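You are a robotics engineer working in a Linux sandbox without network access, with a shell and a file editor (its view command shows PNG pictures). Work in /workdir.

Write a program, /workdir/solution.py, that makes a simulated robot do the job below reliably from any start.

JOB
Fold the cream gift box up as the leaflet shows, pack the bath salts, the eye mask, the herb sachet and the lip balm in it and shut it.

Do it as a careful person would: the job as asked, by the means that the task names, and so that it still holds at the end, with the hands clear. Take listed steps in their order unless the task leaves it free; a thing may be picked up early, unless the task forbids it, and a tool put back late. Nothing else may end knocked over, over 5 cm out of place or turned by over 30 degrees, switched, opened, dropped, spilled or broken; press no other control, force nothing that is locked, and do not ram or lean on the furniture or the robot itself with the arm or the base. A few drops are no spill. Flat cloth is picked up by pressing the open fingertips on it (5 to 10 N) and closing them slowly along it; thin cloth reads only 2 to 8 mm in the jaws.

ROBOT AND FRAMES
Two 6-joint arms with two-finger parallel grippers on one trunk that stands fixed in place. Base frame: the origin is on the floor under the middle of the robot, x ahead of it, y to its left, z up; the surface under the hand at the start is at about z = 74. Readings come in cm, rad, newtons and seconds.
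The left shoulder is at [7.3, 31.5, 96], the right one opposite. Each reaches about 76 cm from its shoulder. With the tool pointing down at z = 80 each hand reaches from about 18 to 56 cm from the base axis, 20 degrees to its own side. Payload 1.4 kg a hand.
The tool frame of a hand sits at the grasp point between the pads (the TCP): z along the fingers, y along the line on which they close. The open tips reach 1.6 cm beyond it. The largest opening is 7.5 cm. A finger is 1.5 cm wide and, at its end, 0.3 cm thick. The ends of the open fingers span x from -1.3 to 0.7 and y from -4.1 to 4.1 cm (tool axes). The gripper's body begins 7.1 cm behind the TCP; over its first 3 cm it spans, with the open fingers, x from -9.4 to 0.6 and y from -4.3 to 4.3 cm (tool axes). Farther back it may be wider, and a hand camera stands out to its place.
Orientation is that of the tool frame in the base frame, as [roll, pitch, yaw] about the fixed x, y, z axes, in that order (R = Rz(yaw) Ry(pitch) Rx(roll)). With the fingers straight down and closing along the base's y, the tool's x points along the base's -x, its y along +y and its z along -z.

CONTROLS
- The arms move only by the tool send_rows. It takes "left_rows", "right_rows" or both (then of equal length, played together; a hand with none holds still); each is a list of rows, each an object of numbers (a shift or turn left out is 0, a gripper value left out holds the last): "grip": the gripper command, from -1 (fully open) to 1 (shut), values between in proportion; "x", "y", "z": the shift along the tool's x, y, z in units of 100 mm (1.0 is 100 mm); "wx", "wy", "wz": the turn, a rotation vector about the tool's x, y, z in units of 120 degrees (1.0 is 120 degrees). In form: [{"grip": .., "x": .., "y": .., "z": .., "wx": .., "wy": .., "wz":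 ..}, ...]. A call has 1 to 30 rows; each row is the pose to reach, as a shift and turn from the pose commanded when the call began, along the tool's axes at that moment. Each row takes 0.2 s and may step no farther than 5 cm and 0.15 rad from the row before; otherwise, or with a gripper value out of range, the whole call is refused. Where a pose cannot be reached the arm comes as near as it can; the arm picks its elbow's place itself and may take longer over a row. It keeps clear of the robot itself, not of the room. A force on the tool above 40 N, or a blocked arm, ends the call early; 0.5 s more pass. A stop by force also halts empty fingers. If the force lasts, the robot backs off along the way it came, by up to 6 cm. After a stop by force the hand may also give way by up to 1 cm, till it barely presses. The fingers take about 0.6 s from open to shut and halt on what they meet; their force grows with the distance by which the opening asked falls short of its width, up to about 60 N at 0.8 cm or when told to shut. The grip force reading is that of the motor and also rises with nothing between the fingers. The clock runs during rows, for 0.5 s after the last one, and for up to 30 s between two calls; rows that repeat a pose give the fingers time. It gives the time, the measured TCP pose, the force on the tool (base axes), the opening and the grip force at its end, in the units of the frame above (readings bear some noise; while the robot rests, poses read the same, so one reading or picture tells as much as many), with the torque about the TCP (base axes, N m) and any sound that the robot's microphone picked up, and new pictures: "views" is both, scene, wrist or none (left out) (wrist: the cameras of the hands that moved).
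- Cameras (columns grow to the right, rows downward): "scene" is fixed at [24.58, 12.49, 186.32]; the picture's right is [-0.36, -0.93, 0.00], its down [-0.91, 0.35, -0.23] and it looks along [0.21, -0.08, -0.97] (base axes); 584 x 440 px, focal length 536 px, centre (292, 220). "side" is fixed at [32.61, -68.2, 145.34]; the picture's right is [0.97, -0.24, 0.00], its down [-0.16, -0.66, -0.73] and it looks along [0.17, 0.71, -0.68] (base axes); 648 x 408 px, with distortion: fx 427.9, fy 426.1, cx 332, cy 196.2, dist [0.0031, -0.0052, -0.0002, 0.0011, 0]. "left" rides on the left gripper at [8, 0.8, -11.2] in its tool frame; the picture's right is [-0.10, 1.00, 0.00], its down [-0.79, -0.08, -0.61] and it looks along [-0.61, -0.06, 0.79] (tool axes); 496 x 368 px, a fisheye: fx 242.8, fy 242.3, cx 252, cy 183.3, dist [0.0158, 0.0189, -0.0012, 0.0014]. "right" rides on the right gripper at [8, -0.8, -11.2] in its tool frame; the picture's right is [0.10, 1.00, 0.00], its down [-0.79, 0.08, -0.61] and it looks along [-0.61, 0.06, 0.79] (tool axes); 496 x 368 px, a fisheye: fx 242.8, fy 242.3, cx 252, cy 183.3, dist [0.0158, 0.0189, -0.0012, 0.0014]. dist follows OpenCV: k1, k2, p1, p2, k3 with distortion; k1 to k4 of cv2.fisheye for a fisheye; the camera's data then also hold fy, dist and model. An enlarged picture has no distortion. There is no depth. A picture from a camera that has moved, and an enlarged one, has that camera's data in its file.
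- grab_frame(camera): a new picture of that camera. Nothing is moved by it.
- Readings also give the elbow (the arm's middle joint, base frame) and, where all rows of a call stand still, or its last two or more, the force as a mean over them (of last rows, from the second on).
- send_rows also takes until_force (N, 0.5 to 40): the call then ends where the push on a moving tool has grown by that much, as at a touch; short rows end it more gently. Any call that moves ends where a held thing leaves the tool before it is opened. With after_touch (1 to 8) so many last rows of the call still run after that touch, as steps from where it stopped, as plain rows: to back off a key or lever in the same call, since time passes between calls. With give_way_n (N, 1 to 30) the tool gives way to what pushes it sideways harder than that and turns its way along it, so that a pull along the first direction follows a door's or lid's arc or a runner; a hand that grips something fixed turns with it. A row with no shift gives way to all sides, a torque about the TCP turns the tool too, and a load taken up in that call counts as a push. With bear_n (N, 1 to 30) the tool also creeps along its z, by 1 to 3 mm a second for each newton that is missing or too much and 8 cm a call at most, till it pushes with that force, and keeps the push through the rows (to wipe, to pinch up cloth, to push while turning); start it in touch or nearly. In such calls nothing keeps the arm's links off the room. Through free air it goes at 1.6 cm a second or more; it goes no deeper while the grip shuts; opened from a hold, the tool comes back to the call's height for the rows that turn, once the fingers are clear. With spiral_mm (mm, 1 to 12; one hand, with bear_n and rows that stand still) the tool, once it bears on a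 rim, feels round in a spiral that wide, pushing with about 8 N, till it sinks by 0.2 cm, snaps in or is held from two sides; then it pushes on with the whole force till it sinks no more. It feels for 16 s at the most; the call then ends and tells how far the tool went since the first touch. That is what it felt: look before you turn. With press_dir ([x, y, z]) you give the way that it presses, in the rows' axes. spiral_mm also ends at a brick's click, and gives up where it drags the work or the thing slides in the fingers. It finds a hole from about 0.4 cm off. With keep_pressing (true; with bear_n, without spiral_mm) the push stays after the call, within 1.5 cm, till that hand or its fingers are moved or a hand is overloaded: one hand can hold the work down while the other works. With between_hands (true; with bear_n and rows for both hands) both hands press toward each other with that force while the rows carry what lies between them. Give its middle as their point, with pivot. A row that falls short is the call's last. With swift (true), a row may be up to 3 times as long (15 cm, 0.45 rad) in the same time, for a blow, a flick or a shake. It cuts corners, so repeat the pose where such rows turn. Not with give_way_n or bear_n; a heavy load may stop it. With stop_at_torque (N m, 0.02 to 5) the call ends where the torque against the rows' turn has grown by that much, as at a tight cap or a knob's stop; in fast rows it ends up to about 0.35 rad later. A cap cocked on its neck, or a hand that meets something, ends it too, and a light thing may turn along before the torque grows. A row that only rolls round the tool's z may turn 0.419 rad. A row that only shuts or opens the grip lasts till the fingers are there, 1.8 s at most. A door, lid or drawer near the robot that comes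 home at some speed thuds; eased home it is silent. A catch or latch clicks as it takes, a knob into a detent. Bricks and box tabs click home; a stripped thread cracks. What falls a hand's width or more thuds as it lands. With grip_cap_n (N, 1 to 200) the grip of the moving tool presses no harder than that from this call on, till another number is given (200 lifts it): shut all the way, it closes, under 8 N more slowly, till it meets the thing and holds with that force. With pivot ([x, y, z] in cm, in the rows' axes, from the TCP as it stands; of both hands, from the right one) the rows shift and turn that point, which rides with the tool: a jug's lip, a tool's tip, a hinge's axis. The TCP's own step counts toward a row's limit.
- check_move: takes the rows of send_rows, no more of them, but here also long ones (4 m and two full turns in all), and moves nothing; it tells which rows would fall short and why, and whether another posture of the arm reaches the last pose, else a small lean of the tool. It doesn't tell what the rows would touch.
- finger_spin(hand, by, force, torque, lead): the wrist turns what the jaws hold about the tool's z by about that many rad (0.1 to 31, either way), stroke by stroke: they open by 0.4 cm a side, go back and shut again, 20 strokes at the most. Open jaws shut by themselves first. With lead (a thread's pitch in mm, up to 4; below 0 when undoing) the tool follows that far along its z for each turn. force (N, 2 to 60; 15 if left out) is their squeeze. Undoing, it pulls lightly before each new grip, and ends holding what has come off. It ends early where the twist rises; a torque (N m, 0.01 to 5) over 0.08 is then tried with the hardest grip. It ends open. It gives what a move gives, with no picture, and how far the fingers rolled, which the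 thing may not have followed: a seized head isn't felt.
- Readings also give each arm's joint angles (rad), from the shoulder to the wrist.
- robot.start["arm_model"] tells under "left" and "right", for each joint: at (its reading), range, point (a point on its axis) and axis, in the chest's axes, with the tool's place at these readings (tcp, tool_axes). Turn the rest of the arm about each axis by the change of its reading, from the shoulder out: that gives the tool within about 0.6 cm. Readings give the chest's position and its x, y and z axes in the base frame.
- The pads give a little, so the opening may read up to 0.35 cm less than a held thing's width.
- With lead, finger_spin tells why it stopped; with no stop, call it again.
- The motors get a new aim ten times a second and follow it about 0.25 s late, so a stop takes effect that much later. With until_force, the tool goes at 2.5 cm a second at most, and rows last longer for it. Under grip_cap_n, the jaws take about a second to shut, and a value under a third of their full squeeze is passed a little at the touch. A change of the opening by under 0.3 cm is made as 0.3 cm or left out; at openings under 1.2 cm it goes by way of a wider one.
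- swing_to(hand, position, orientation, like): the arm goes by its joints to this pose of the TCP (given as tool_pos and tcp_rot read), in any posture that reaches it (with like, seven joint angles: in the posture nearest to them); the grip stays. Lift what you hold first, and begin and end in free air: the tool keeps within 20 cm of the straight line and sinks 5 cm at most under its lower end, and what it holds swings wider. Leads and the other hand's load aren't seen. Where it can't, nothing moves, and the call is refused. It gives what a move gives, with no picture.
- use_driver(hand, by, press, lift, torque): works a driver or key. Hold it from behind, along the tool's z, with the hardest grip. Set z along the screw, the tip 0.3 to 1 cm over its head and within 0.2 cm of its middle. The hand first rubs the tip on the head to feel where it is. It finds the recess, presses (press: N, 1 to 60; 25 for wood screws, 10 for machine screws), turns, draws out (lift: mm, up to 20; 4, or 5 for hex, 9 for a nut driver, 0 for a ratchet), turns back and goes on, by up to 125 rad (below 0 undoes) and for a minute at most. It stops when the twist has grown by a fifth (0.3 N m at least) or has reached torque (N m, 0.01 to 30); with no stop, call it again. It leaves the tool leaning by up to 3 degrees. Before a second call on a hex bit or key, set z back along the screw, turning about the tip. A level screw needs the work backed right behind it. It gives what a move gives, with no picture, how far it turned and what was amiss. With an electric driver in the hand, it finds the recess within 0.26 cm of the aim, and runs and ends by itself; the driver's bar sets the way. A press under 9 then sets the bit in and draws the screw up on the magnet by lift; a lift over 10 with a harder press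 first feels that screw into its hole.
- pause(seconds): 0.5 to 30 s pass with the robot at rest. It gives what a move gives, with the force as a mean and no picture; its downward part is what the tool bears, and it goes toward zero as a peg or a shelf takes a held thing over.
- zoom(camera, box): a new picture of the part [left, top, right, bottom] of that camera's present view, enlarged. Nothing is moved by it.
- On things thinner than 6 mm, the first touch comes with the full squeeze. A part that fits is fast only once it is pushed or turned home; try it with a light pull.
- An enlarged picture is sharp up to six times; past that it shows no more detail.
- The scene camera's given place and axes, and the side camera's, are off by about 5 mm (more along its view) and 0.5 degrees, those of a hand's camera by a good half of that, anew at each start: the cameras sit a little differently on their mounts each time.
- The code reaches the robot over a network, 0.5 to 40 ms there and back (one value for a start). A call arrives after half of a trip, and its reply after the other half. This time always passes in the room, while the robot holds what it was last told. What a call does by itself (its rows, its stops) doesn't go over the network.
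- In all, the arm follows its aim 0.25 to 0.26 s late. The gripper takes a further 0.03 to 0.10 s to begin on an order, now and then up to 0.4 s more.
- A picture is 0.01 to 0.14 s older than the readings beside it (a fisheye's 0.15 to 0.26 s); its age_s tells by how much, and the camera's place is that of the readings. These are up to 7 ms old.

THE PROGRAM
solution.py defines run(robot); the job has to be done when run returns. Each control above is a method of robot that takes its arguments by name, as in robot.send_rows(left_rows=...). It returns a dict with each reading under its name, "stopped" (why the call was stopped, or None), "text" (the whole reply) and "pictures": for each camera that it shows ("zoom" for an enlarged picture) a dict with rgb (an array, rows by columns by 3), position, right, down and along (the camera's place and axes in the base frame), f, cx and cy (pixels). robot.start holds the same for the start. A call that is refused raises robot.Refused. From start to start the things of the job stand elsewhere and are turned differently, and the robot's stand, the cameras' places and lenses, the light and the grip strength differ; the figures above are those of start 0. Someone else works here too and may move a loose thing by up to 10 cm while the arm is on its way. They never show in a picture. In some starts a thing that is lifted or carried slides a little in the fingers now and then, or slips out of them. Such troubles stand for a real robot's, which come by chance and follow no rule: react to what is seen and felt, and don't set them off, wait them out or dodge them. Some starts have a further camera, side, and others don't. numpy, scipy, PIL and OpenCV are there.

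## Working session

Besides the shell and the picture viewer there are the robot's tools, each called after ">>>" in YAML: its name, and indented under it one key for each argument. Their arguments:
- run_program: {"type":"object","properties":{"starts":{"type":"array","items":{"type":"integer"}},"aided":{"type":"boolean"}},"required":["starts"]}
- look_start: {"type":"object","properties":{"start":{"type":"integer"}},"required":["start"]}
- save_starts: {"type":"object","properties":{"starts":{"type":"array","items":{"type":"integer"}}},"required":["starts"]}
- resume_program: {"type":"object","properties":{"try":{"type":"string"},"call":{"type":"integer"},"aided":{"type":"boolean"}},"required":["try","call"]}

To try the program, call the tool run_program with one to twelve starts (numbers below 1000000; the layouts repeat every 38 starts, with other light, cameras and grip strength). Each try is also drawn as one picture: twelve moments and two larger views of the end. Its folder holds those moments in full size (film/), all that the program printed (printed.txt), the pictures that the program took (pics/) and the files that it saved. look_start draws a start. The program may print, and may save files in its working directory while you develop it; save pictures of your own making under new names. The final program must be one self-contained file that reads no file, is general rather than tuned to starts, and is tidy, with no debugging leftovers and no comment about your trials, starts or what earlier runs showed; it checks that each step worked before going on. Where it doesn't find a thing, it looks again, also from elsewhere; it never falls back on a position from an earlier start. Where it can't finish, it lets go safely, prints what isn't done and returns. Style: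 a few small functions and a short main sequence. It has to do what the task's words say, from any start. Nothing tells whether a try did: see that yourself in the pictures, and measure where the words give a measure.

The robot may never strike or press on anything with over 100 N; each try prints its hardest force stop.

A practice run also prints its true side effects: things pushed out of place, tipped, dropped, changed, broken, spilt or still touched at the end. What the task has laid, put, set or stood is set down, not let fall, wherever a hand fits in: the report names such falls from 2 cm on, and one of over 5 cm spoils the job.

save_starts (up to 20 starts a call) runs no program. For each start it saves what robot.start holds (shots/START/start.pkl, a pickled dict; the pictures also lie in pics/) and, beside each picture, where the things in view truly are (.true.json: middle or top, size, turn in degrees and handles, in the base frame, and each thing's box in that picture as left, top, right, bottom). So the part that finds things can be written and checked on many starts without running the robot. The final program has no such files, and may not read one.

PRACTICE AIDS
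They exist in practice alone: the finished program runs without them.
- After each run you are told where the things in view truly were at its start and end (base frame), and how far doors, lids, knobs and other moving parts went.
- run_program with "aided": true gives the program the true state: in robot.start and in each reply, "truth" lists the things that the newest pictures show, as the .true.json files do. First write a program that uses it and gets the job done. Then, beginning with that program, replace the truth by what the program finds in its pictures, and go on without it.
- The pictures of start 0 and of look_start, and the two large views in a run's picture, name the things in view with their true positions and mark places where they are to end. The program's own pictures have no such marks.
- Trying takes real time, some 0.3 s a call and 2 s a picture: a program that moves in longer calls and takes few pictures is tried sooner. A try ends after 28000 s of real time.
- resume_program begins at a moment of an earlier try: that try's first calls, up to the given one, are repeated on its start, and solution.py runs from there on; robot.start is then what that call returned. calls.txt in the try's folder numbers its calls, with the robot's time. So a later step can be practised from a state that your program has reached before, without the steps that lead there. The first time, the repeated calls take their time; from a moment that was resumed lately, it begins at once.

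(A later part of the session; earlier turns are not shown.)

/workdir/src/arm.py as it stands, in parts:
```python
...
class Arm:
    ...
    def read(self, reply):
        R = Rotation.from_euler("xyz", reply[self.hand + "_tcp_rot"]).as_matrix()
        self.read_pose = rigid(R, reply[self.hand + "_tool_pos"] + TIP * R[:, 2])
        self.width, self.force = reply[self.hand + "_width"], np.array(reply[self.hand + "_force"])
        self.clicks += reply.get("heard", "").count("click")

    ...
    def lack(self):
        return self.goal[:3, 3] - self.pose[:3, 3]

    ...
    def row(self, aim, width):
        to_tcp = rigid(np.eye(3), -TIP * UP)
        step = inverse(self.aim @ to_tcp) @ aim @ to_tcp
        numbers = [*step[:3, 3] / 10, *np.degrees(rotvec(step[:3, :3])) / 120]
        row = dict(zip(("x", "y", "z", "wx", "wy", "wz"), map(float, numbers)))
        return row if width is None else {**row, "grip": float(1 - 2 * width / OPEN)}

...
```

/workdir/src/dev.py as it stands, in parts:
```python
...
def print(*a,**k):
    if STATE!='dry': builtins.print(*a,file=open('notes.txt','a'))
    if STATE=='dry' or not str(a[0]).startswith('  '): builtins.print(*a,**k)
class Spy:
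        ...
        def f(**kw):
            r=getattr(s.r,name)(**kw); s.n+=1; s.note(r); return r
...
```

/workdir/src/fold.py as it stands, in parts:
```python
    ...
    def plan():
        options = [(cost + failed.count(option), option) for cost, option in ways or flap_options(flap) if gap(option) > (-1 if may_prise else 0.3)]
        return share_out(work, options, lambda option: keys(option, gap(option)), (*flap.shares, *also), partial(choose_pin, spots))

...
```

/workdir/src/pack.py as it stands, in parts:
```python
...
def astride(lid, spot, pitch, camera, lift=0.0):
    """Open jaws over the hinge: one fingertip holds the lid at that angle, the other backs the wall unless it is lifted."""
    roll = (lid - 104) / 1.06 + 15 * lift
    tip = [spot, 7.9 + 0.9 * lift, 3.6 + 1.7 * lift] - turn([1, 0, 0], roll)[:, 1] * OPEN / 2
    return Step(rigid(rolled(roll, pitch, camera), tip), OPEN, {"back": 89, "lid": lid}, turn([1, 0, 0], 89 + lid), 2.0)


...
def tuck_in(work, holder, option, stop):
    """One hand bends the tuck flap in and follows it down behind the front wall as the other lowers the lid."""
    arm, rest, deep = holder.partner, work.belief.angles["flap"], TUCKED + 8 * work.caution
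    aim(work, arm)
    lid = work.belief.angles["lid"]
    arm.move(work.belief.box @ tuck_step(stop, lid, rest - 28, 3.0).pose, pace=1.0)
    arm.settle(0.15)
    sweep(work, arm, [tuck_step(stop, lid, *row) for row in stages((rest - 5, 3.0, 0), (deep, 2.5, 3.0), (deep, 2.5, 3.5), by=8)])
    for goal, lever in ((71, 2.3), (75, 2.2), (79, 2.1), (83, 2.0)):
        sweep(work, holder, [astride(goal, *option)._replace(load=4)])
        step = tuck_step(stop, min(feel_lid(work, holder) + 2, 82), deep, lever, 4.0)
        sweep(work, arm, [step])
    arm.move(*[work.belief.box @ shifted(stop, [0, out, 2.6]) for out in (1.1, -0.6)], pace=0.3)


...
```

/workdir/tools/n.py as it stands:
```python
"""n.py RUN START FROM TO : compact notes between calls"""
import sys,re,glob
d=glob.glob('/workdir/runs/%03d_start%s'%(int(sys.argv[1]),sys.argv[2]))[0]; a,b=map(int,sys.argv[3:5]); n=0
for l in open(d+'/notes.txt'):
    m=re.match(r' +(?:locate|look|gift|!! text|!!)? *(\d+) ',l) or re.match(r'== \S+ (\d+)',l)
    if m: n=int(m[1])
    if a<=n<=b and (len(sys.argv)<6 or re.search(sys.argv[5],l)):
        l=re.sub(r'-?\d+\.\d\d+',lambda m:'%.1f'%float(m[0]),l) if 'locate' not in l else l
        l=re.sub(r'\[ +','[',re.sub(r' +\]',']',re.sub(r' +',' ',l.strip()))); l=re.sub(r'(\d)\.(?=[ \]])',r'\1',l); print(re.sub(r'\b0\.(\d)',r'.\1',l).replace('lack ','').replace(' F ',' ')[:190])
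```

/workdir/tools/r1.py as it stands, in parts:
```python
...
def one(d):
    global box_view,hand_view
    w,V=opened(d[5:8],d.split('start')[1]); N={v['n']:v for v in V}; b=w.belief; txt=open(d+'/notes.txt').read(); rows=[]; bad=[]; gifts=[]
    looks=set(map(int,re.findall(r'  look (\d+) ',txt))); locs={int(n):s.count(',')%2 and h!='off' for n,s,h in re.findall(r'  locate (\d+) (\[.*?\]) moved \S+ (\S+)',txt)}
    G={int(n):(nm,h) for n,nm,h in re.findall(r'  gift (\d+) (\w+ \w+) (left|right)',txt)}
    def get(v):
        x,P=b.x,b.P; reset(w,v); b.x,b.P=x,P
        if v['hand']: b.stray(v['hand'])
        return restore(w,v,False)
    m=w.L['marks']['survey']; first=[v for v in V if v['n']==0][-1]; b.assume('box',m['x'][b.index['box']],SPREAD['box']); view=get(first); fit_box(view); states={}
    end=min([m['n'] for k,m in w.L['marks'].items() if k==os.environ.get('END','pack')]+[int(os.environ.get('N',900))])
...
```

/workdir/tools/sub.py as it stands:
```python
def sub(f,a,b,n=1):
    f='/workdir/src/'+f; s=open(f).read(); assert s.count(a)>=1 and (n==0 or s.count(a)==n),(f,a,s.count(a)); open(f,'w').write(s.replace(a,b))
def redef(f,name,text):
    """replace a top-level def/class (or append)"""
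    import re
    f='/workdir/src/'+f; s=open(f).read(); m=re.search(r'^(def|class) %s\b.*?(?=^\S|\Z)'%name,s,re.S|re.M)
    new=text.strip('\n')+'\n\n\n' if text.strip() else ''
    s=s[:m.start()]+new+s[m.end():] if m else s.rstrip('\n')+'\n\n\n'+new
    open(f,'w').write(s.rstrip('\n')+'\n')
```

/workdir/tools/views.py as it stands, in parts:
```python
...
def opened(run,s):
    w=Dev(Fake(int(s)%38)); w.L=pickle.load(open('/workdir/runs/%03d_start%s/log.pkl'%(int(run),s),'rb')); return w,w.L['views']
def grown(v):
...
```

```bash
cd /workdir && python3 - <<'EOF'
exec(open('/workdir/tools/sub.py').read())
sub('pack.py','astride(goal, *option)._replace(load=4)','astride(goal, *option)._replace(load=3.5, squeeze=-2.0)')
EOF
python3 tools/n.py 092 54 326 440 | cut -c1-150 | head -90
```

```text
locate 326 [.98, .96] moved .0 left [.21 .05 -.19] off -.1 .2 -.3
locate 326 [.98, .96] moved .0 left [0 -.01 -.01] off -.1 .1 -.3
look 326 expected f=45 | off -.1 .1 -.3 f=46(46)
== up 326 t=588
== real 922 cpu 90 [37.4 -11.7 174.7] off -.1 .1 -.3 | s+=79 fE+=89 bE+=87 f=46 top=1 inner=1 s-=78 fE-=87 bE-=80
plan 2.7 at [37.4 -11.7 174.7] left (-1, 2, 15, 12, 100) pin stay 2.5s
locate 332 [.99, .99] moved .0 left [.12 .03 -0] off -.1 .1 -.2
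337 46>48 0>5 12>5 | s 79 78 e 89 87 w .2 [2.2 -12.4 5.8] [.3 -.3 -.2] [0 0 0]
339 12>7 10>10 100>104 | s 79 78 e 89 87 w .2 [2.6 -12.3 2.6] [-.1 -.1 .3] [0 0 0]
locate 344 [.97, .97] moved .6 left [-.25 -.6 -.14] off -.2 .2 -.2
locate 344 [.97, .96] moved .1 left [-.07 -.08 -.01] off -.2 .2 -.2 inner=54(59)
locate 346 [.99, .97] moved .0 left [.08 .01 -.01] off -.2 .1 -.2
locate 346 [.97, .96] moved .1 left [-.03 .04 0] off -.2 .2 -.2 inner=54(59)
look 346 expected f=42 top=2 inner=51 | off -.2 .2 -.2 f=33(30) top=2(1) inner=54(59)
plan 1.2 at [37.6 -12 190.0] left (-6.3, -1, 25) pin [0 2.5] [.3 .2 .9] [.6 -.8 -0] 1.4s
locate 349 [.97, .96] moved .0 right [.07 .02 .04] off -.2 .2 -.1 inner=55(59)
locate 359 [.98, .97] moved .5 right [-.27 -.21 -.04] off -.1 .3 -.5
look 359 expected | off -.1 .3 -.5
slid True [37.6 -12 74.0 190.0] [37.4 -12.0 74.0 189.5]
plan 1.2 at [37.4 -12.0 189.5] left (-6.3, -1, 25) pin [0 2.5] [.3 .2 .9] [.6 -.8 -0] 2.2s
locate 362 [.98, .96] moved .0 right [-.04 -.06 .07] off -.1 .2 -.5
locate 369 [.98, .95] moved .0 left [-.19 .16 .17] off -.2 .1 -.5
373 32>29 2>1 56>59 | s 79 79 e 89 87 w 4.3 [6.3 -15.9 5.2] [.0 -.1 -.1] [-.1 .9 .1]
374 41>37 2>2 57>67 | s 79 79 e 89 87 w 4.3 [6.4 -13.9 5.8] [-.1 -.1 -.1] [-0 -.7 .3]
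375 50>44 3>3 59>71 | s 79 79 e 89 87 w 4.3 [6.4 -12.9 6.0] [-.1 -.0 .1] [0 -.7 .6]
376 58>54 3>3 60>71 | s 79 79 e 89 87 w 4.3 [6.4 -11.6 6.3] [-.1 -.1 .1] [0 -.7 1]
377 67>63 4>3 61>71 | s 79 79 e 89 87 w 4.3 [6.4 -10.3 6.7] [-.1 -.3 -.2] [0 -.7 1.3]
378 76>68 4>4 62>75 | s 79 79 e 89 87 w 4.3 [6.4 -9.1 6.5] [-.1 -.2 -.2] [-0 -.7 1.5]
379 78>70 4>5 70>76 | s 79 79 e 89 87 w 3.1 [6.4 -8.2 6.6] [-.1 -.1 -.4] [0 -.8 1.6]
380 81>76 3>4 78>65 | s 79 79 e 89 87 w 3.1 [6.3 -7.7 6.9] [-0 .1 -1.2] [-0 -1.3 1.7]
381 88>87 4>2 79>60 | s 79 78 e 89 89 w 3.5 [6.4 -6.5 6.9] [-.1 -.3 -1.6] [0 -1.8 1.9]
382 86>89 4>2 87>62 | s 79 78 e 89 89 w 3.5 [6.3 -6.3 6.8] [-.1 -.7 -1.8] [-0 -1.8 1.8]
383 85>79 5>3 95>78 | s 79 78 e 89 87 w 3.5 [6.4 -7.2 6.5] [-.1 -.0 -1.7] [0 -0 4.5]
384 85>72 5>4 95>86 | s 79 78 e 89 87 w 3.5 [6.4 -7.7 6.3] [-.1 .5 -1.5] [0 0 7.5]
385 85>61 6>8 100>99 | s 79 79 e 89 89 w 3.5 [6.5 -8.6 5.8] [-.2 1.3 -1.1] [0 -1 10.2]
386 85>61 6>8 100>99 | s 79 79 e 90 90 w 3.5 [6.5 -8.6 5.8] [-.2 1.3 -1.2] [-0 -3 10.8]
387 85>64 8>8 104>99 | s 79 79 e 94 94 w 3.5 [6.5 -8.3 5.8] [-.2 .9 -1.4] [0 -4.5 12]
388 85>64 8>8 104>99 | s 79 79 e 94 94 w 3.5 [6.5 -8.3 5.8] [-.2 .9 -1.4] [0 -5.1 12.9]
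389 85>67 14>8 108>99 | s 80 80 e 98 98 w 3.5 [6.5 -8.0 5.9] [-.2 .6 -1.8] [0 -5.5 14.3]
390 85>68 14>8 108>99 | s 80 80 e 98 98 w 3.5 [6.5 -8.0 5.9] [-.2 .5 -1.8] [0 -5 15.2]
391 85>70 19>8 112>99 | s 80 80 e 101 101 w 3.5 [6.6 -7.8 5.9] [-.3 .2 -2.1] [0 -4.6 16.6]
392 85>70 19>8 112>99 | s 80 80 e 101 101 w 3.5 [6.6 -7.8 5.9] [-.3 .2 -2.1] [-0 -3.7 17.2]
393 85>71 24>8 117>100 | s 82 82 e 104 104 w 3.5 [6.6 -7.7 5.9] [-.3 -.1 -2.4] [-0 -3 18.3]
394 85>61 24>9 117>111 | s 90 90 e 95 94 w 3.5 [6.6 -8.5 5.4] [-.3 .7 -1.9] [0 -2.1 18.7]
395 85>61 30>9 121>111 | s 90 90 e 94 93 w 3.5 [6.6 -8.5 5.5] [-.3 .5 -2.2] [-0 -2.7 19]
396 85>61 30>9 121>111 | s 90 90 e 95 94 w 3.5 [6.6 -8.5 5.5] [-.3 .6 -2.2] [-0 -2.7 19.2]
locate 401 [.97, .95] moved .1 left [.08 -.19 -.21] off -.2 .1 -.1 f=63(44) top=30(1)
locate 401 [.97, .95] moved .0 left [-0 -.02 -.01] off -.2 .2 -.0 f=63(44) top=30(1)
look 401 expected f=60 top=30 inner=70 | off -.2 .2 -.0 f=63(44) top=30(1) inner=68(66)
plan .3 at [37.4 -12.0 190.0] left (-5, -1, 25) pin stay .4s
locate 405 [.98, .61] moved .1 left [-.05 .15 .15] off -.1 .2 -.1 f=63(44) top=30(1)
407 63>44 30>1 68>65 | s 80 79 e 90 87 w 4.2 [5.0 -11.0 5.6] [-.0 .0 .0] [-.2 1 -0]
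408 69>43 31>1 71>70 | s 80 79 e 90 87 w 4.2 [5.0 -9.8 4.8] [-.0 .7 .4] [0 -1.8 .2]
409 76>30 32>2 74>81 | s 80 79 e 90 87 w 4.2 [5.0 -10.6 3.9] [.0 2.2 .8] [-0 -1.8 3.6]
410 76>31 32>2 74>81 | s 80 79 e 90 87 w 4.2 [5.0 -10.6 3.9] [-.0 2.2 .7] [0 -4.3 3.7]
411 79>44 24>2 84>72 | s 80 79 e 90 87 w 4.2 [5.1 -9.8 4.7] [-.1 1.8 -.1] [-0 -6.3 4.3]
412 79>49 24>2 84>68 | s 80 79 e 90 87 w 4.2 [5.1 -9.4 5.1] [-.1 1.4 -.5] [-0 -7.7 4.6]
413 82>66 16>1 94>61 | s 80 79 e 90 87 w 4.2 [5.1 -7.9 6.0] [-.1 .2 -1.5] [-0 -8.6 6.1]
414 82>58 16>1 94>62 | s 80 79 e 90 87 w 4.2 [5.1 -8.6 5.6] [-.1 .9 -1.0] [0 -6.9 8.9]
415 85>49 8>2 104>75 | s 80 79 e 92 87 w 4.2 [5.1 -9.3 4.9] [-.1 1.9 -.4] [0 -7.2 10.7]
416 85>49 8>2 104>76 | s 80 79 e 92 87 w 4.3 [5.1 -9.2 4.9] [-.1 1.9 -.5] [-0 -8.3 10.1]
417 85>52 14>2 108>75 | s 81 79 e 95 87 w 4.3 [5.2 -9.0 5.0] [-.2 1.5 -.9] [-0 -9.1 10.5]
418 85>52 14>2 108>75 | s 81 79 e 95 87 w 4.3 [5.2 -9.0 5.0] [-.2 1.5 -.9] [-0 -9.4 11]
419 85>55 19>2 112>76 | s 82 79 e 98 87 w 4.3 [5.2 -8.8 5.1] [-.2 1.2 -1.3] [0 -9.7 12]
420 85>55 19>2 112>76 | s 82 79 e 98 87 w 4.3 [5.2 -8.8 5.1] [-.2 1.2 -1.3] [0 -9.3 13]
421 85>57 24>2 117>76 | s 82 79 e 100 87 w 4.3 [5.2 -8.6 5.1] [-.2 .8 -1.6] [0 -9 14.4]
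422 85>58 24>2 117>77 | s 82 79 e 100 87 w 4.3 [5.1 -8.6 5.1] [-.1 .8 -1.6] [0 -8.1 15.4]
423 85>59 30>3 121>78 | s 84 79 e 101 87 w 4.3 [5.1 -8.5 5.1] [-.1 .5 -1.9] [0 -7.5 16.4]
424 85>59 30>2 121>79 | s 85 79 e 101 87 w 4.3 [5.0 -8.5 5.1] [-.0 .5 -1.8] [0 -6.4 17.2]
!! 425 stopped stopped in row 10 (left hand): the held thing left the tool; the commanded pose is now the measured one
locate 431 [.98, .19, .98, .19] moved .4 left [.03 -.44 -.22] off -.2 .3 -.3 s+=82(77) f=60(37) top=30(1) inner=70(74)
locate 431 [.98, .85] moved .1 left [-.03 -.05 -.01] off -.1 .2 -.2 s+=82(77) top=30(1) inner=45(74)
look 431 expected f=60 top=30 inner=70 | off -.1 .2 -.2 s+=82(77) f=36(37) top=30(1) inner=45(74)
plan .4 at [37.7 -12.2 190.8] left (-6.3, -1, 20) pin stay .7s
locate 435 [.98, .55] moved .0 left [.04 .29 .13] off -.1 .3 -.2 s+=82(77) f=32(26) top=30(1) inner=45(66)
439 36>24 30>1 45>64 | s 77 76 e 90 87 w 4.2 [5.7 -13.7 5.4] [.6 -.9 .1] [.6 .2 -.1]
440 46>24 30>1 46>64 | s 77 76 e 90 87 w 4.2 [5.8 -10.8 5.6] [.5 -1.6 .3] [0 -.7 .3]
```

```bash
cd /workdir && cat > tools/ro.py <<'EOF'
"""ro.py RUN:START... : the rolling attempts in short"""
import sys,re,glob
for a in sys.argv[1:]:
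    r,s=a.split(':'); L=open(glob.glob('/workdir/runs/%03d_start%s'%(int(r),s))[0]+'/notes.txt').read().split('\n'); on='== up' not in '\n'.join(L); print('#',a); row=[]; k=0; last=None
    for l in L:
        if l.startswith('== up'): on=True
        if l.startswith('== front'): break
        if not on: continue
        m=re.match(r'\s+(\d+) (\d+)>(\S+) (\d+)>(\S+) (\d+)>(\S+).*lack \[(.*?)\]',l)
        if m:
            v=[float(x) for x in m.group(3,5,7)]; lack=[float(x) for x in m[8].split()]
            if not row or max(abs(x-y) for x,y in zip(v,last))>9 and v[0]>55: row.append(('%s: '%m[1] if not row else '')+'%.0f/%.0f/%.0f(%.1f,%.1f)'%(*v,*lack[1:])); last=v
        elif 'heard' in l and 'click' in l: row.append('click')
        elif 'stopped' in l and '!!' in l: row.append('STOP')
        elif l.startswith('  plan'): plan=l
        elif l.startswith('  look') and row:
            print(re.sub(r'.*at ','',plan.split(' pin')[0]),' '.join(row).replace('0.','.'),'=>',' '.join(x for x in l.split('|')[1].split() if x.split('=')[0] in('f','top','inner'))); row=[]; k+=1
            if k>=5: break
EOF
python3 tools/ro.py 92:39 92:41 92:46 92:48 92:65 84:38 84:40 84:47 84:49 84:56 84:57
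```

```text
# 92:39
[ 36.93 -11.25 187.83] right (-1, -2, 30, 22, 118) 382: 30/10/112(.1,-.7) => inner=63(64) top=2(1) f=44(42)
[ 37.21 -11.37 187.14] left (-6.3, -1, 25) 401: 42/1/64(.1,.1) 63/2/72(-.3,-.1) 79/3/74(-.2,-.2) 92/4/77(.1,-.5) 93/7/87(-1.3,-3.0) => inner=100(82) top=30(4) f=85(82)
[ 37.33 -11.28 187.2 ] left (-6.3, -1, 20) 434: 43/2/82(-.1,-.0) 73/3/76(-.6,-.4) => inner=47(64) top=30(1) f=52(54)
[ 37.33 -11.15 187.35] left (-5, -1, 20) 451: 53/2/64(.1,.0) 69/2/69(-.1,-.2) 83/3/77(.1,-.2) 94/3/75(.2,-.2) 93/6/85(-1.0,-2.9) STOP => inner=44(64) top=30(2) f=55(54)
[ 37.38 -12.55 189.57] right (-1, 0, 15, 35, 118) 494: 58/3/79(.2,-.2) => inner=64(66) top=2(2) f=45(42)
# 92:41
[ 34.22 -23.84 175.28] right (-1, 0, 15, 35, 118) 348: 40/10/114(.0,-.4) => top=2(2) f=46(43) inner=62(66)
[ 36.96 -16.11 205.07] left (5, 1, -25) 380: 43/2/65(-.0,.1) 60/2/74(-.3,-.1) 73/3/78(-.5,-.3) 89/2/66(-.6,-1.2) 89/4/77(-.7,-1.2) 90/10/126(-.1,1.3) 90/23/128(-.9,.6) 91/58/121(-.2,.0) 90/58/111(-.5,-.0) 89/68/101(-.5,.1) => top=30(40) f=55(52) inner=77(74)
[ 36.87 -16.05 205.08] left (4, 1, -25) 423: 52/40/74(.2,.1) 64/40/73(-.3,-.1) 80/40/73(-.5,-.2) => top=30(27) f=53(52) inner=69(75)
[ 36.93 -16.   204.78] left (6.3, 1, -25) 447: 52/27/75(-.0,-.0) 66/30/80(-.3,.1) 80/30/80(-.3,-.2) => top=30(21) f=52(52) inner=69(75)
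[ 36.93 -16.08 204.65] left (-6.3, -1, 25) 480: 52/21/75(.0,-.2) 62/26/84(-.2,.0) 76/26/84(-.2,-.1) => top=30(19) f=54(52) inner=70(75)
# 92:46
[ 34.02 -11.62 190.57] left (1, 0, 15, 12, 100) 369: 0/9/110(-.7,.2) => f=23(23) top=2(1) inner=64(63)
[ 34.18 -12.25 191.08] left (-6.3, -1, 25) 388: 23/1/63(.1,.0) 62/4/77(-.2,-.4) 78/2/66(-.1,-1.5) 91/2/63(-.8,-2.0) 58/8/104(1.2,-1.6) => f=44(46) top=30(1) inner=43(66)
[ 34.17 -12.33 191.32] left (4, 1, -25) 433: 46/1/66(-.0,.3) 56/2/71(-.1,.1) 71/2/75(-.2,.0) 85/4/83(-.1,-.1) 83/6/102(-.2,.1) 90/9/127(-.3,.5) 90/20/128(-.9,.1) 91/57/122(-.3,-.4) 90/58/112(-.6,-.3) 90/69/111(-.3,-.2) 89/76/94(-.6,-.2) 90/72/108(-.3,-.1) click click 90/83/96(-.7,.0) => top=77(83) inner=102(96)
# 92:48
[ 37.77 -13.1  185.67] right (-1, 0, 30, 35, 110) 304: 37/10/108(.2,-.2) => f=46(42) top=2(2) inner=59(61)
[ 37.77 -13.23 185.49] left (-6.3, -1, 20) 322: 42/2/61(.1,.1) 60/2/68(-.1,-.0) 74/3/71(.1,-.0) 80/5/82(-.1,-.0) 86/6/96(-.2,-.2) 90/11/115(-.3,-.2) 90/22/118(-.6,-.7) STOP 90/59/120(-.1,.0) 90/69/110(.1,.1) click click 90/81/98(.1,.2) => top=77(82) inner=102(97)
# 92:65
[ 34.29 -19.73 189.58] right (-1, 0, 0, 22, 118) 414: 10/9/128(-.4,.9) => f=41(31) top=2(1) inner=63(73)
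[ 34.49 -19.76 190.08] left (4, 1, -25) 435: 31/1/73(-.1,-.1) 56/4/94(-.4,-.3) 80/2/74(-.2,-1.2) 91/2/72(-.8,-1.8) 68/3/94(.3,-1.9) 70/5/104(-.4,-2.6) => f=47(49) top=30(1) inner=51(75)
[ 34.43 -19.85 190.04] left (5, 1, -25) 468: 49/1/74(-.1,-.0) 62/2/84(-.1,-.2) 76/3/92(-.1,-.2) 86/4/94(-.8,-.5) 90/21/130(-.1,1.5) 90/33/128(-.2,1.2) 90/59/120(-.2,.3) 90/61/109(-.5,.2) 90/73/108(-.1,.3) click click 90/82/97(-.3,.4) => top=77(82) inner=102(97)
# 84:38
[ 38.27 -16.06 178.87] right (-1, -2, 30, 35, 112) 341: 47/5/6(.0,-.2) => f=41(42) top=5(1) inner=59(61)
[ 37.03 -12.22 188.95] left (-6.3, -1, 20) 375: 42/1/61(.4,.2) 60/2/67(-.0,-.1) 75/3/73(.1,.0) 87/4/78(-.3,-.3) 91/6/90(-.4,-.7) 90/8/100(-.5,-.9) 90/15/110(-.6,-1.3) 89/26/114(-1.4,-.4) STOP 90/59/120(-.0,-.1) 90/71/108(.2,-.1) click click 90/82/97(.1,-.1) => top=77(83) inner=102(96)
# 84:40
[ 36.55 -11.99 205.23] right (-1, -2, 15, 35, 112) 363: 48/5/5(-.1,-.0) => f=45(43) top=7(2) inner=53(62)
[ 36.66 -12.33 205.47] left (-4, -1, 25) 382: 43/2/62(.1,-.0) 62/2/68(-.3,-.1) 76/2/69(-.3,-.3) 82/4/79(-.2,-.3) 89/6/94(-.4,-.2) 90/7/104(-.5,-.3) 90/18/112(-.6,-1.0) 91/58/121(-.1,-.6) click click 90/80/100(.1,.0) => 
# 84:47
[ 39.69 -16.27 185.19] right (-1, 0, 15, 22, 125) 356: 45/6/6(-.4,-.0) => inner=61(76) top=16(2) f=36(34)
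[ 37.09 -12.17 189.67] left (-6.3, -1, 25) 390: 32/1/76(.2,.0) 58/3/88(-.3,-.3) 61/4/99(-.3,-.3) 78/3/96(.4,-.1) STOP 88/12/126(-.2,-.1) 90/22/133(-.1,1.2) 91/58/121(.3,.0) click click 90/80/100(.6,.1) => 
# 84:49
[ 35.57 -11.06 186.04] right (-1, -2, 30, 35, 112) 323: 49/4/4(-.1,.0) => f=46(43) top=-3(1) inner=61(60)
[ 35.89 -11.37 185.9 ] left (-6.3, -1, 25) 347: 77/4/74(-.0,-.1) 90/5/80(-.1,-.2) 90/6/91(-.3,-.4) 90/9/102(-.5,-1.0) 90/16/112(-.7,-1.3) 90/50/123(-.4,-1.6) STOP 90/72/100(.3,-.0) 90/69/111(.4,.1) click click 90/82/98(.5,.1) => top=77(82) inner=102(98)
# 84:56
[ 38.23  -8.21 190.64] right (-1, -2, 30, 35, 112) 331: 49/4/4(-.3,.1) => f=40(44) top=50(1) inner=56(58)
[ 38.74  -8.06 191.04] left (-6.3, -1, 25) 350: 42/1/57(.1,.0) 56/2/69(.9,-.4) 66/2/63(.9,-.6) 67/3/74(.3,-1.2) => f=60(46) top=41(1) inner=16(65)
[ 38.82  -8.08 191.33] left (-5, -1, 25) 398: 38/1/65(.0,-.1) 56/4/79(.5,-1.0) 70/3/67(-.2,-2.2) 81/2/60(-.5,-2.7) => f=39(14) top=30(1) inner=29(78)
[ 38.8   -7.95 191.67] left (-4, -1, 25) 444: 10/1/82(.1,.1) => f=42(17) top=59(2) inner=1(93)
[ 38.83  -7.96 191.78] left (-5, -1, 20) 485: 17/2/93(.0,.2) STOP STOP => f=42(12) top=54(10) inner=45(93)
# 84:57
[ 37.6  -12.96 202.89] right (-1, 0, 15, 22, 125) 310: 46/6/6(-.1,-.1) => f=39(38) top=11(2) inner=64(74)
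[ 37.58 -13.25 202.88] left (5, 1, -25) 331: 38/2/74(.1,.1) 62/2/86(-.2,-.1) 77/3/85(-.2,-.2) 90/1/73(-.4,-.8) 89/2/87(-.8,-.7) 89/3/98(-.9,-.4) 90/9/109(-1.0,-.3) 90/21/116(-.9,-.4) 90/31/117(-1.0,.0) 91/58/122(-.4,-.4) 90/60/109(-.6,-.4) 90/72/108(-.4,-.3) click click 90/82/97(-.6,-.0) => top=77(82) inner=102(97)
```

```bash
cd /workdir && python3 tools/n.py 092 39 403 416 | cut -c1-110; echo; python3 tools/n.py 092 41 384 440 | cut -c1-110 | grep -v "locate\|plan"
```

```text
403 60>63 3>2 66>72 | s 81 72 e 88 79 w 4.3 [6.2 -11.0 6.5] [.1 -.3 -.1] [0 -.7 .5]
404 68>71 4>2 68>72 | s 81 72 e 88 83 w 4.3 [6.2 -10.0 6.4] [.1 -.2 -.2] [0 -.7 .8]
405 76>79 4>3 69>74 | s 81 72 e 88 86 w 4.3 [6.2 -8.9 6.3] [.1 -.2 -.2] [0 -.7 1.1]
406 78>83 4>4 74>78 | s 81 73 e 88 94 w 3.2 [6.2 -7.8 6.1] [.1 -.3 -.1] [-0 -1 1.2]
407 81>86 3>4 78>78 | s 81 73 e 89 98 w 3.2 [6.2 -7.5 5.9] [.1 -.1 -.3] [0 -1.4 1.2]
408 88>92 4>4 79>77 | s 81 74 e 98 106 w 3.5 [6.2 -6.9 5.8] [.1 .1 -.5] [0 -1.8 1.5]
409 86>92 4>4 87>77 | s 81 75 e 105 107 w 3.5 [6.2 -6.8 5.8] [.1 -.1 -.8] [-0 -1.8 1.6]
410 85>93 5>4 95>78 | s 81 75 e 106 108 w 3.5 [6.1 -6.8 5.9] [.2 -.3 -1.1] [-0 -.1 4.5]
411 85>93 5>4 95>78 | s 81 75 e 106 108 w 3.5 [6.1 -6.8 6.0] [.2 -.3 -1.1] [-0 .7 7.3]
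412 85>94 6>5 100>79 | s 80 76 e 114 110 w 3.5 [6.1 -6.8 6.0] [.2 -.5 -1.4] [0 1.4 9.9]
413 85>94 6>5 100>80 | s 80 77 e 114 110 w 3.6 [6.1 -6.7 6.0] [.2 -.5 -1.3] [-0 2.1 11.5]
414 85>94 8>5 104>82 | s 80 78 e 120 111 w 3.6 [6.1 -6.7 6] [.2 -.7 -1.5] [-0 2.8 13.3]
415 85>94 8>5 104>83 | s 80 78 e 120 111 w 3.6 [6.0 -6.7 6.0] [.3 -.7 -1.5] [-0 3.4 14.1]
416 85>94 14>6 108>84 | s 80 79 e 119 112 w 3.6 [6.1 -6.7 6.0] [.2 -.8 -1.9] [-0 3.8 15.5]

384 76>73 4>3 69>78 | s 82 82 e 86 86 w 4.2 [-4.8 -8.6 6.4] [-.2 -.5 -.3] [0 -.7 1]
385 78>78 4>3 73>72 | s 82 82 e 87 87 w 3.2 [-4.9 -7.9 6.6] [-.1 -.3 -.6] [0 -1 1.1]
386 81>89 3>2 78>66 | s 82 82 e 89 89 w 3.2 [-4.9 -7.0 6.8] [-.1 -.6 -1.2] [0 -1.4 1.2]
387 88>92 4>2 79>66 | s 82 82 e 102 101 w 3.5 [-5.0 -6.5 6.9] [-.1 -.4 -1.6] [-0 -1.8 1.4]
388 86>92 4>2 87>66 | s 82 82 e 100 100 w 3.5 [-4.9 -6.4 6.8] [-.1 -.6 -1.7] [-0 -1.8 1.4]
389 85>89 5>4 95>77 | s 82 82 e 89 89 w 3.4 [-4.8 -6.5 6.1] [-.2 -.7 -1.2] [0 0 4.5]
390 85>88 5>4 95>78 | s 82 82 e 89 89 w 3.4 [-4.8 -6.4 6.1] [-.1 -.8 -1.2] [0 1.5 7.1]
391 85>90 6>10 100>126 | s 86 86 e 90 90 w 3.5 [-4.7 -7.1 3.3] [-.3 -.1 1.3] [-0 2.7 9.6]
392 85>90 8>11 104>127 | s 86 86 e 90 90 w 3.5 [-4.7 -7.2 3.4] [-.3 -.2 1.1] [-0 2.4 9.1]
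393 85>90 14>12 108>127 | s 86 86 e 90 90 w 3.5 [-4.7 -7.0 3.3] [-.3 -.5 .8] [-0 2.3 9]
394 85>90 19>13 112>128 | s 86 86 e 90 90 w 3.5 [-4.7 -6.9 3.1] [-.3 -.7 .7] [0 2.9 9]
395 85>90 24>16 117>128 | s 86 86 e 90 90 w 3.5 [-4.8 -6.8 2.9] [-.2 -1.0 .6] [-0 3.9 9.2]
396 85>90 24>18 117>128 | s 86 86 e 90 90 w 3.5 [-4.8 -6.9 2.8] [-.2 -.9 .7] [-0 5.4 8.8]
397 85>90 30>23 121>128 | s 86 86 e 90 90 w 3.5 [-4.8 -7.0 2.7] [-.2 -.9 .6] [0 6.3 8.8]
398 85>90 30>27 121>127 | s 87 87 e 90 90 w 3.5 [-4.8 -7.1 2.6] [-.2 -.8 .7] [0 7.1 8.6]
400 90>91 77>58 102>121 90>90 90>90 88>88 88>88 | s 88 88 e 90 90 w .9 [-4.7 -7.3 2.4] [-.3 -.2 .0] [-1 2.6 20
401 90>90 77>58 102>111 90>90 90>90 88>88 88>88 | s 88 88 e 90 90 w 1.6 [-4.7 -6.9 2.4] [-.3 -.5 -.0] [-.8 -.1
402 90>90 77>62 102>118 90>90 90>90 88>88 88>88 | s 88 88 e 90 90 w .9 [-4.7 -7.2 2.4] [-.3 -.2 .0] [-.4 1.6 1
403 90>90 77>62 102>107 90>90 90>90 88>88 88>88 | s 88 88 e 90 90 w 1.6 [-4.7 -7.0 2.4] [-.3 -.5 .0] [-.4 .5 1
404 90>90 77>66 102>114 90>90 90>90 88>88 88>88 | s 88 88 e 90 90 w .9 [-4.7 -7.3 2.3] [-.3 -.1 .1] [.6 -3 21.
405 90>89 77>68 102>101 90>90 90>90 88>88 88>88 | s 88 88 e 90 90 w 1.6 [-4.7 -7.0 2.3] [-.3 -.5 .1] [-.3 -1 2
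406 90>90 77>70 102>110 90>90 90>90 88>88 88>88 | s 88 88 e 90 90 w .9 [-4.7 -7.2 2.3] [-.3 -.2 .1] [.2 -.8 20
407 90>89 77>74 102>96 90>90 90>90 88>88 88>88 | s 88 88 e 90 90 w 1.6 [-4.7 -7.0 2.3] [-.3 -.5 .1] [-.5 .9 21
408 90>90 77>72 102>108 90>90 90>90 88>88 88>88 | s 88 88 e 90 90 w .9 [-4.7 -7.2 2.3] [-.3 -.2 .1] [-1 1.3 23
409 90>90 77>70 102>108 90>90 90>90 88>88 88>88 | s 88 88 e 90 90 w 1.6 [-4.6 -7.0 2.2] [-.4 -.4 .2] [0 -.9 23
410 90>90 77>73 102>108 90>90 90>90 88>88 88>88 | s 88 88 e 90 90 w .9 [-4.7 -7.3 2.2] [-.3 -.1 .2] [.1 -.2 22
411 90>90 77>70 102>108 90>90 90>90 88>88 88>88 | s 88 88 e 90 90 w 1.6 [-4.7 -7.0 2.2] [-.3 -.4 .1] [-1.2 .3 
412 90>90 77>72 102>108 90>90 90>90 88>88 88>88 | s 88 88 e 90 90 w .9 [-4.7 -7.3 2.2] [-.3 -.1 .2] [-1.5 -.4 
413 90>90 77>70 102>108 90>90 90>90 88>88 88>88 | s 88 88 e 90 90 w 1.6 [-4.7 -7.0 2.3] [-.3 -.5 .1] [0 1.7 24
look 417 expected f=60 top=30 inner=70 | off -.9 .2 .1 top=30(40) f=55(52) inner=77(74)
423 55>52 30>40 77>74 | s 84 84 e 84 85 w 4.1 [-4.1 -11.8 5.1] [.1 .2 .1] [-.4 1.1 -.1]
424 62>64 31>40 79>73 | s 84 84 e 96 100 w 4.1 [-4.1 -9.5 5.1] [.1 -.3 -.1] [0 -1.8 .2]
425 69>72 31>40 81>73 | s 87 87 e 107 110 w 4.1 [-4.0 -8.6 4.8] [.0 -.5 -.1] [0 0 4.2]
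426 76>80 32>40 83>73 | s 91 91 e 116 120 w 4.2 [-4.0 -7.9 4.4] [-.0 -.5 -.2] [0 1.3 5.5]
427 80>80 20>40 94>73 | s 84 92 e 88 120 w 3.8 [-4 -7.7 4.7] [0 -.2 -.3] [0 2.2 6.2]
428 85>80 8>40 104>73 | s 84 92 e 88 120 w 3.8 [-4 -7.7 5.0] [0 .3 -.5] [0 2.1 7.2]
429 85>81 14>40 108>72 | s 84 92 e 88 120 w 3.8 [-4.0 -7.6 5.1] [-.0 .1 -1.0] [-0 .9 8.8]
430 85>81 14>40 108>72 | s 84 92 e 88 121 w 3.8 [-4.0 -7.6 5.1] [-.0 .1 -1] [-0 .4 10.7]
431 85>82 19>40 112>72 | s 84 92 e 88 121 w 3.8 [-4.0 -7.5 5.2] [-.0 -.1 -1.4] [-0 .1 12.7]
432 85>82 19>40 112>72 | s 84 92 e 88 121 w 3.8 [-4.0 -7.4 5.3] [-.0 -.2 -1.5] [0 .4 14.3]
433 85>82 24>40 117>72 | s 84 92 e 88 121 w 3.8 [-4.0 -7.4 5.4] [-.0 -.4 -1.9] [0 .7 16.1]
434 85>83 24>40 117>71 | s 84 92 e 88 121 w 3.8 [-4.0 -7.3 5.4] [-.0 -.5 -1.9] [0 1.2 17]
435 85>83 30>40 121>71 | s 84 92 e 88 121 w 3.8 [-4.0 -7.3 5.5] [-.0 -.7 -2.2] [-0 1.6 17.8]
436 85>83 30>40 121>71 | s 84 92 e 89 121 w 3.8 [-4 -7.3 5.5] [0 -.7 -2.3] [-0 2.1 18.2]
```

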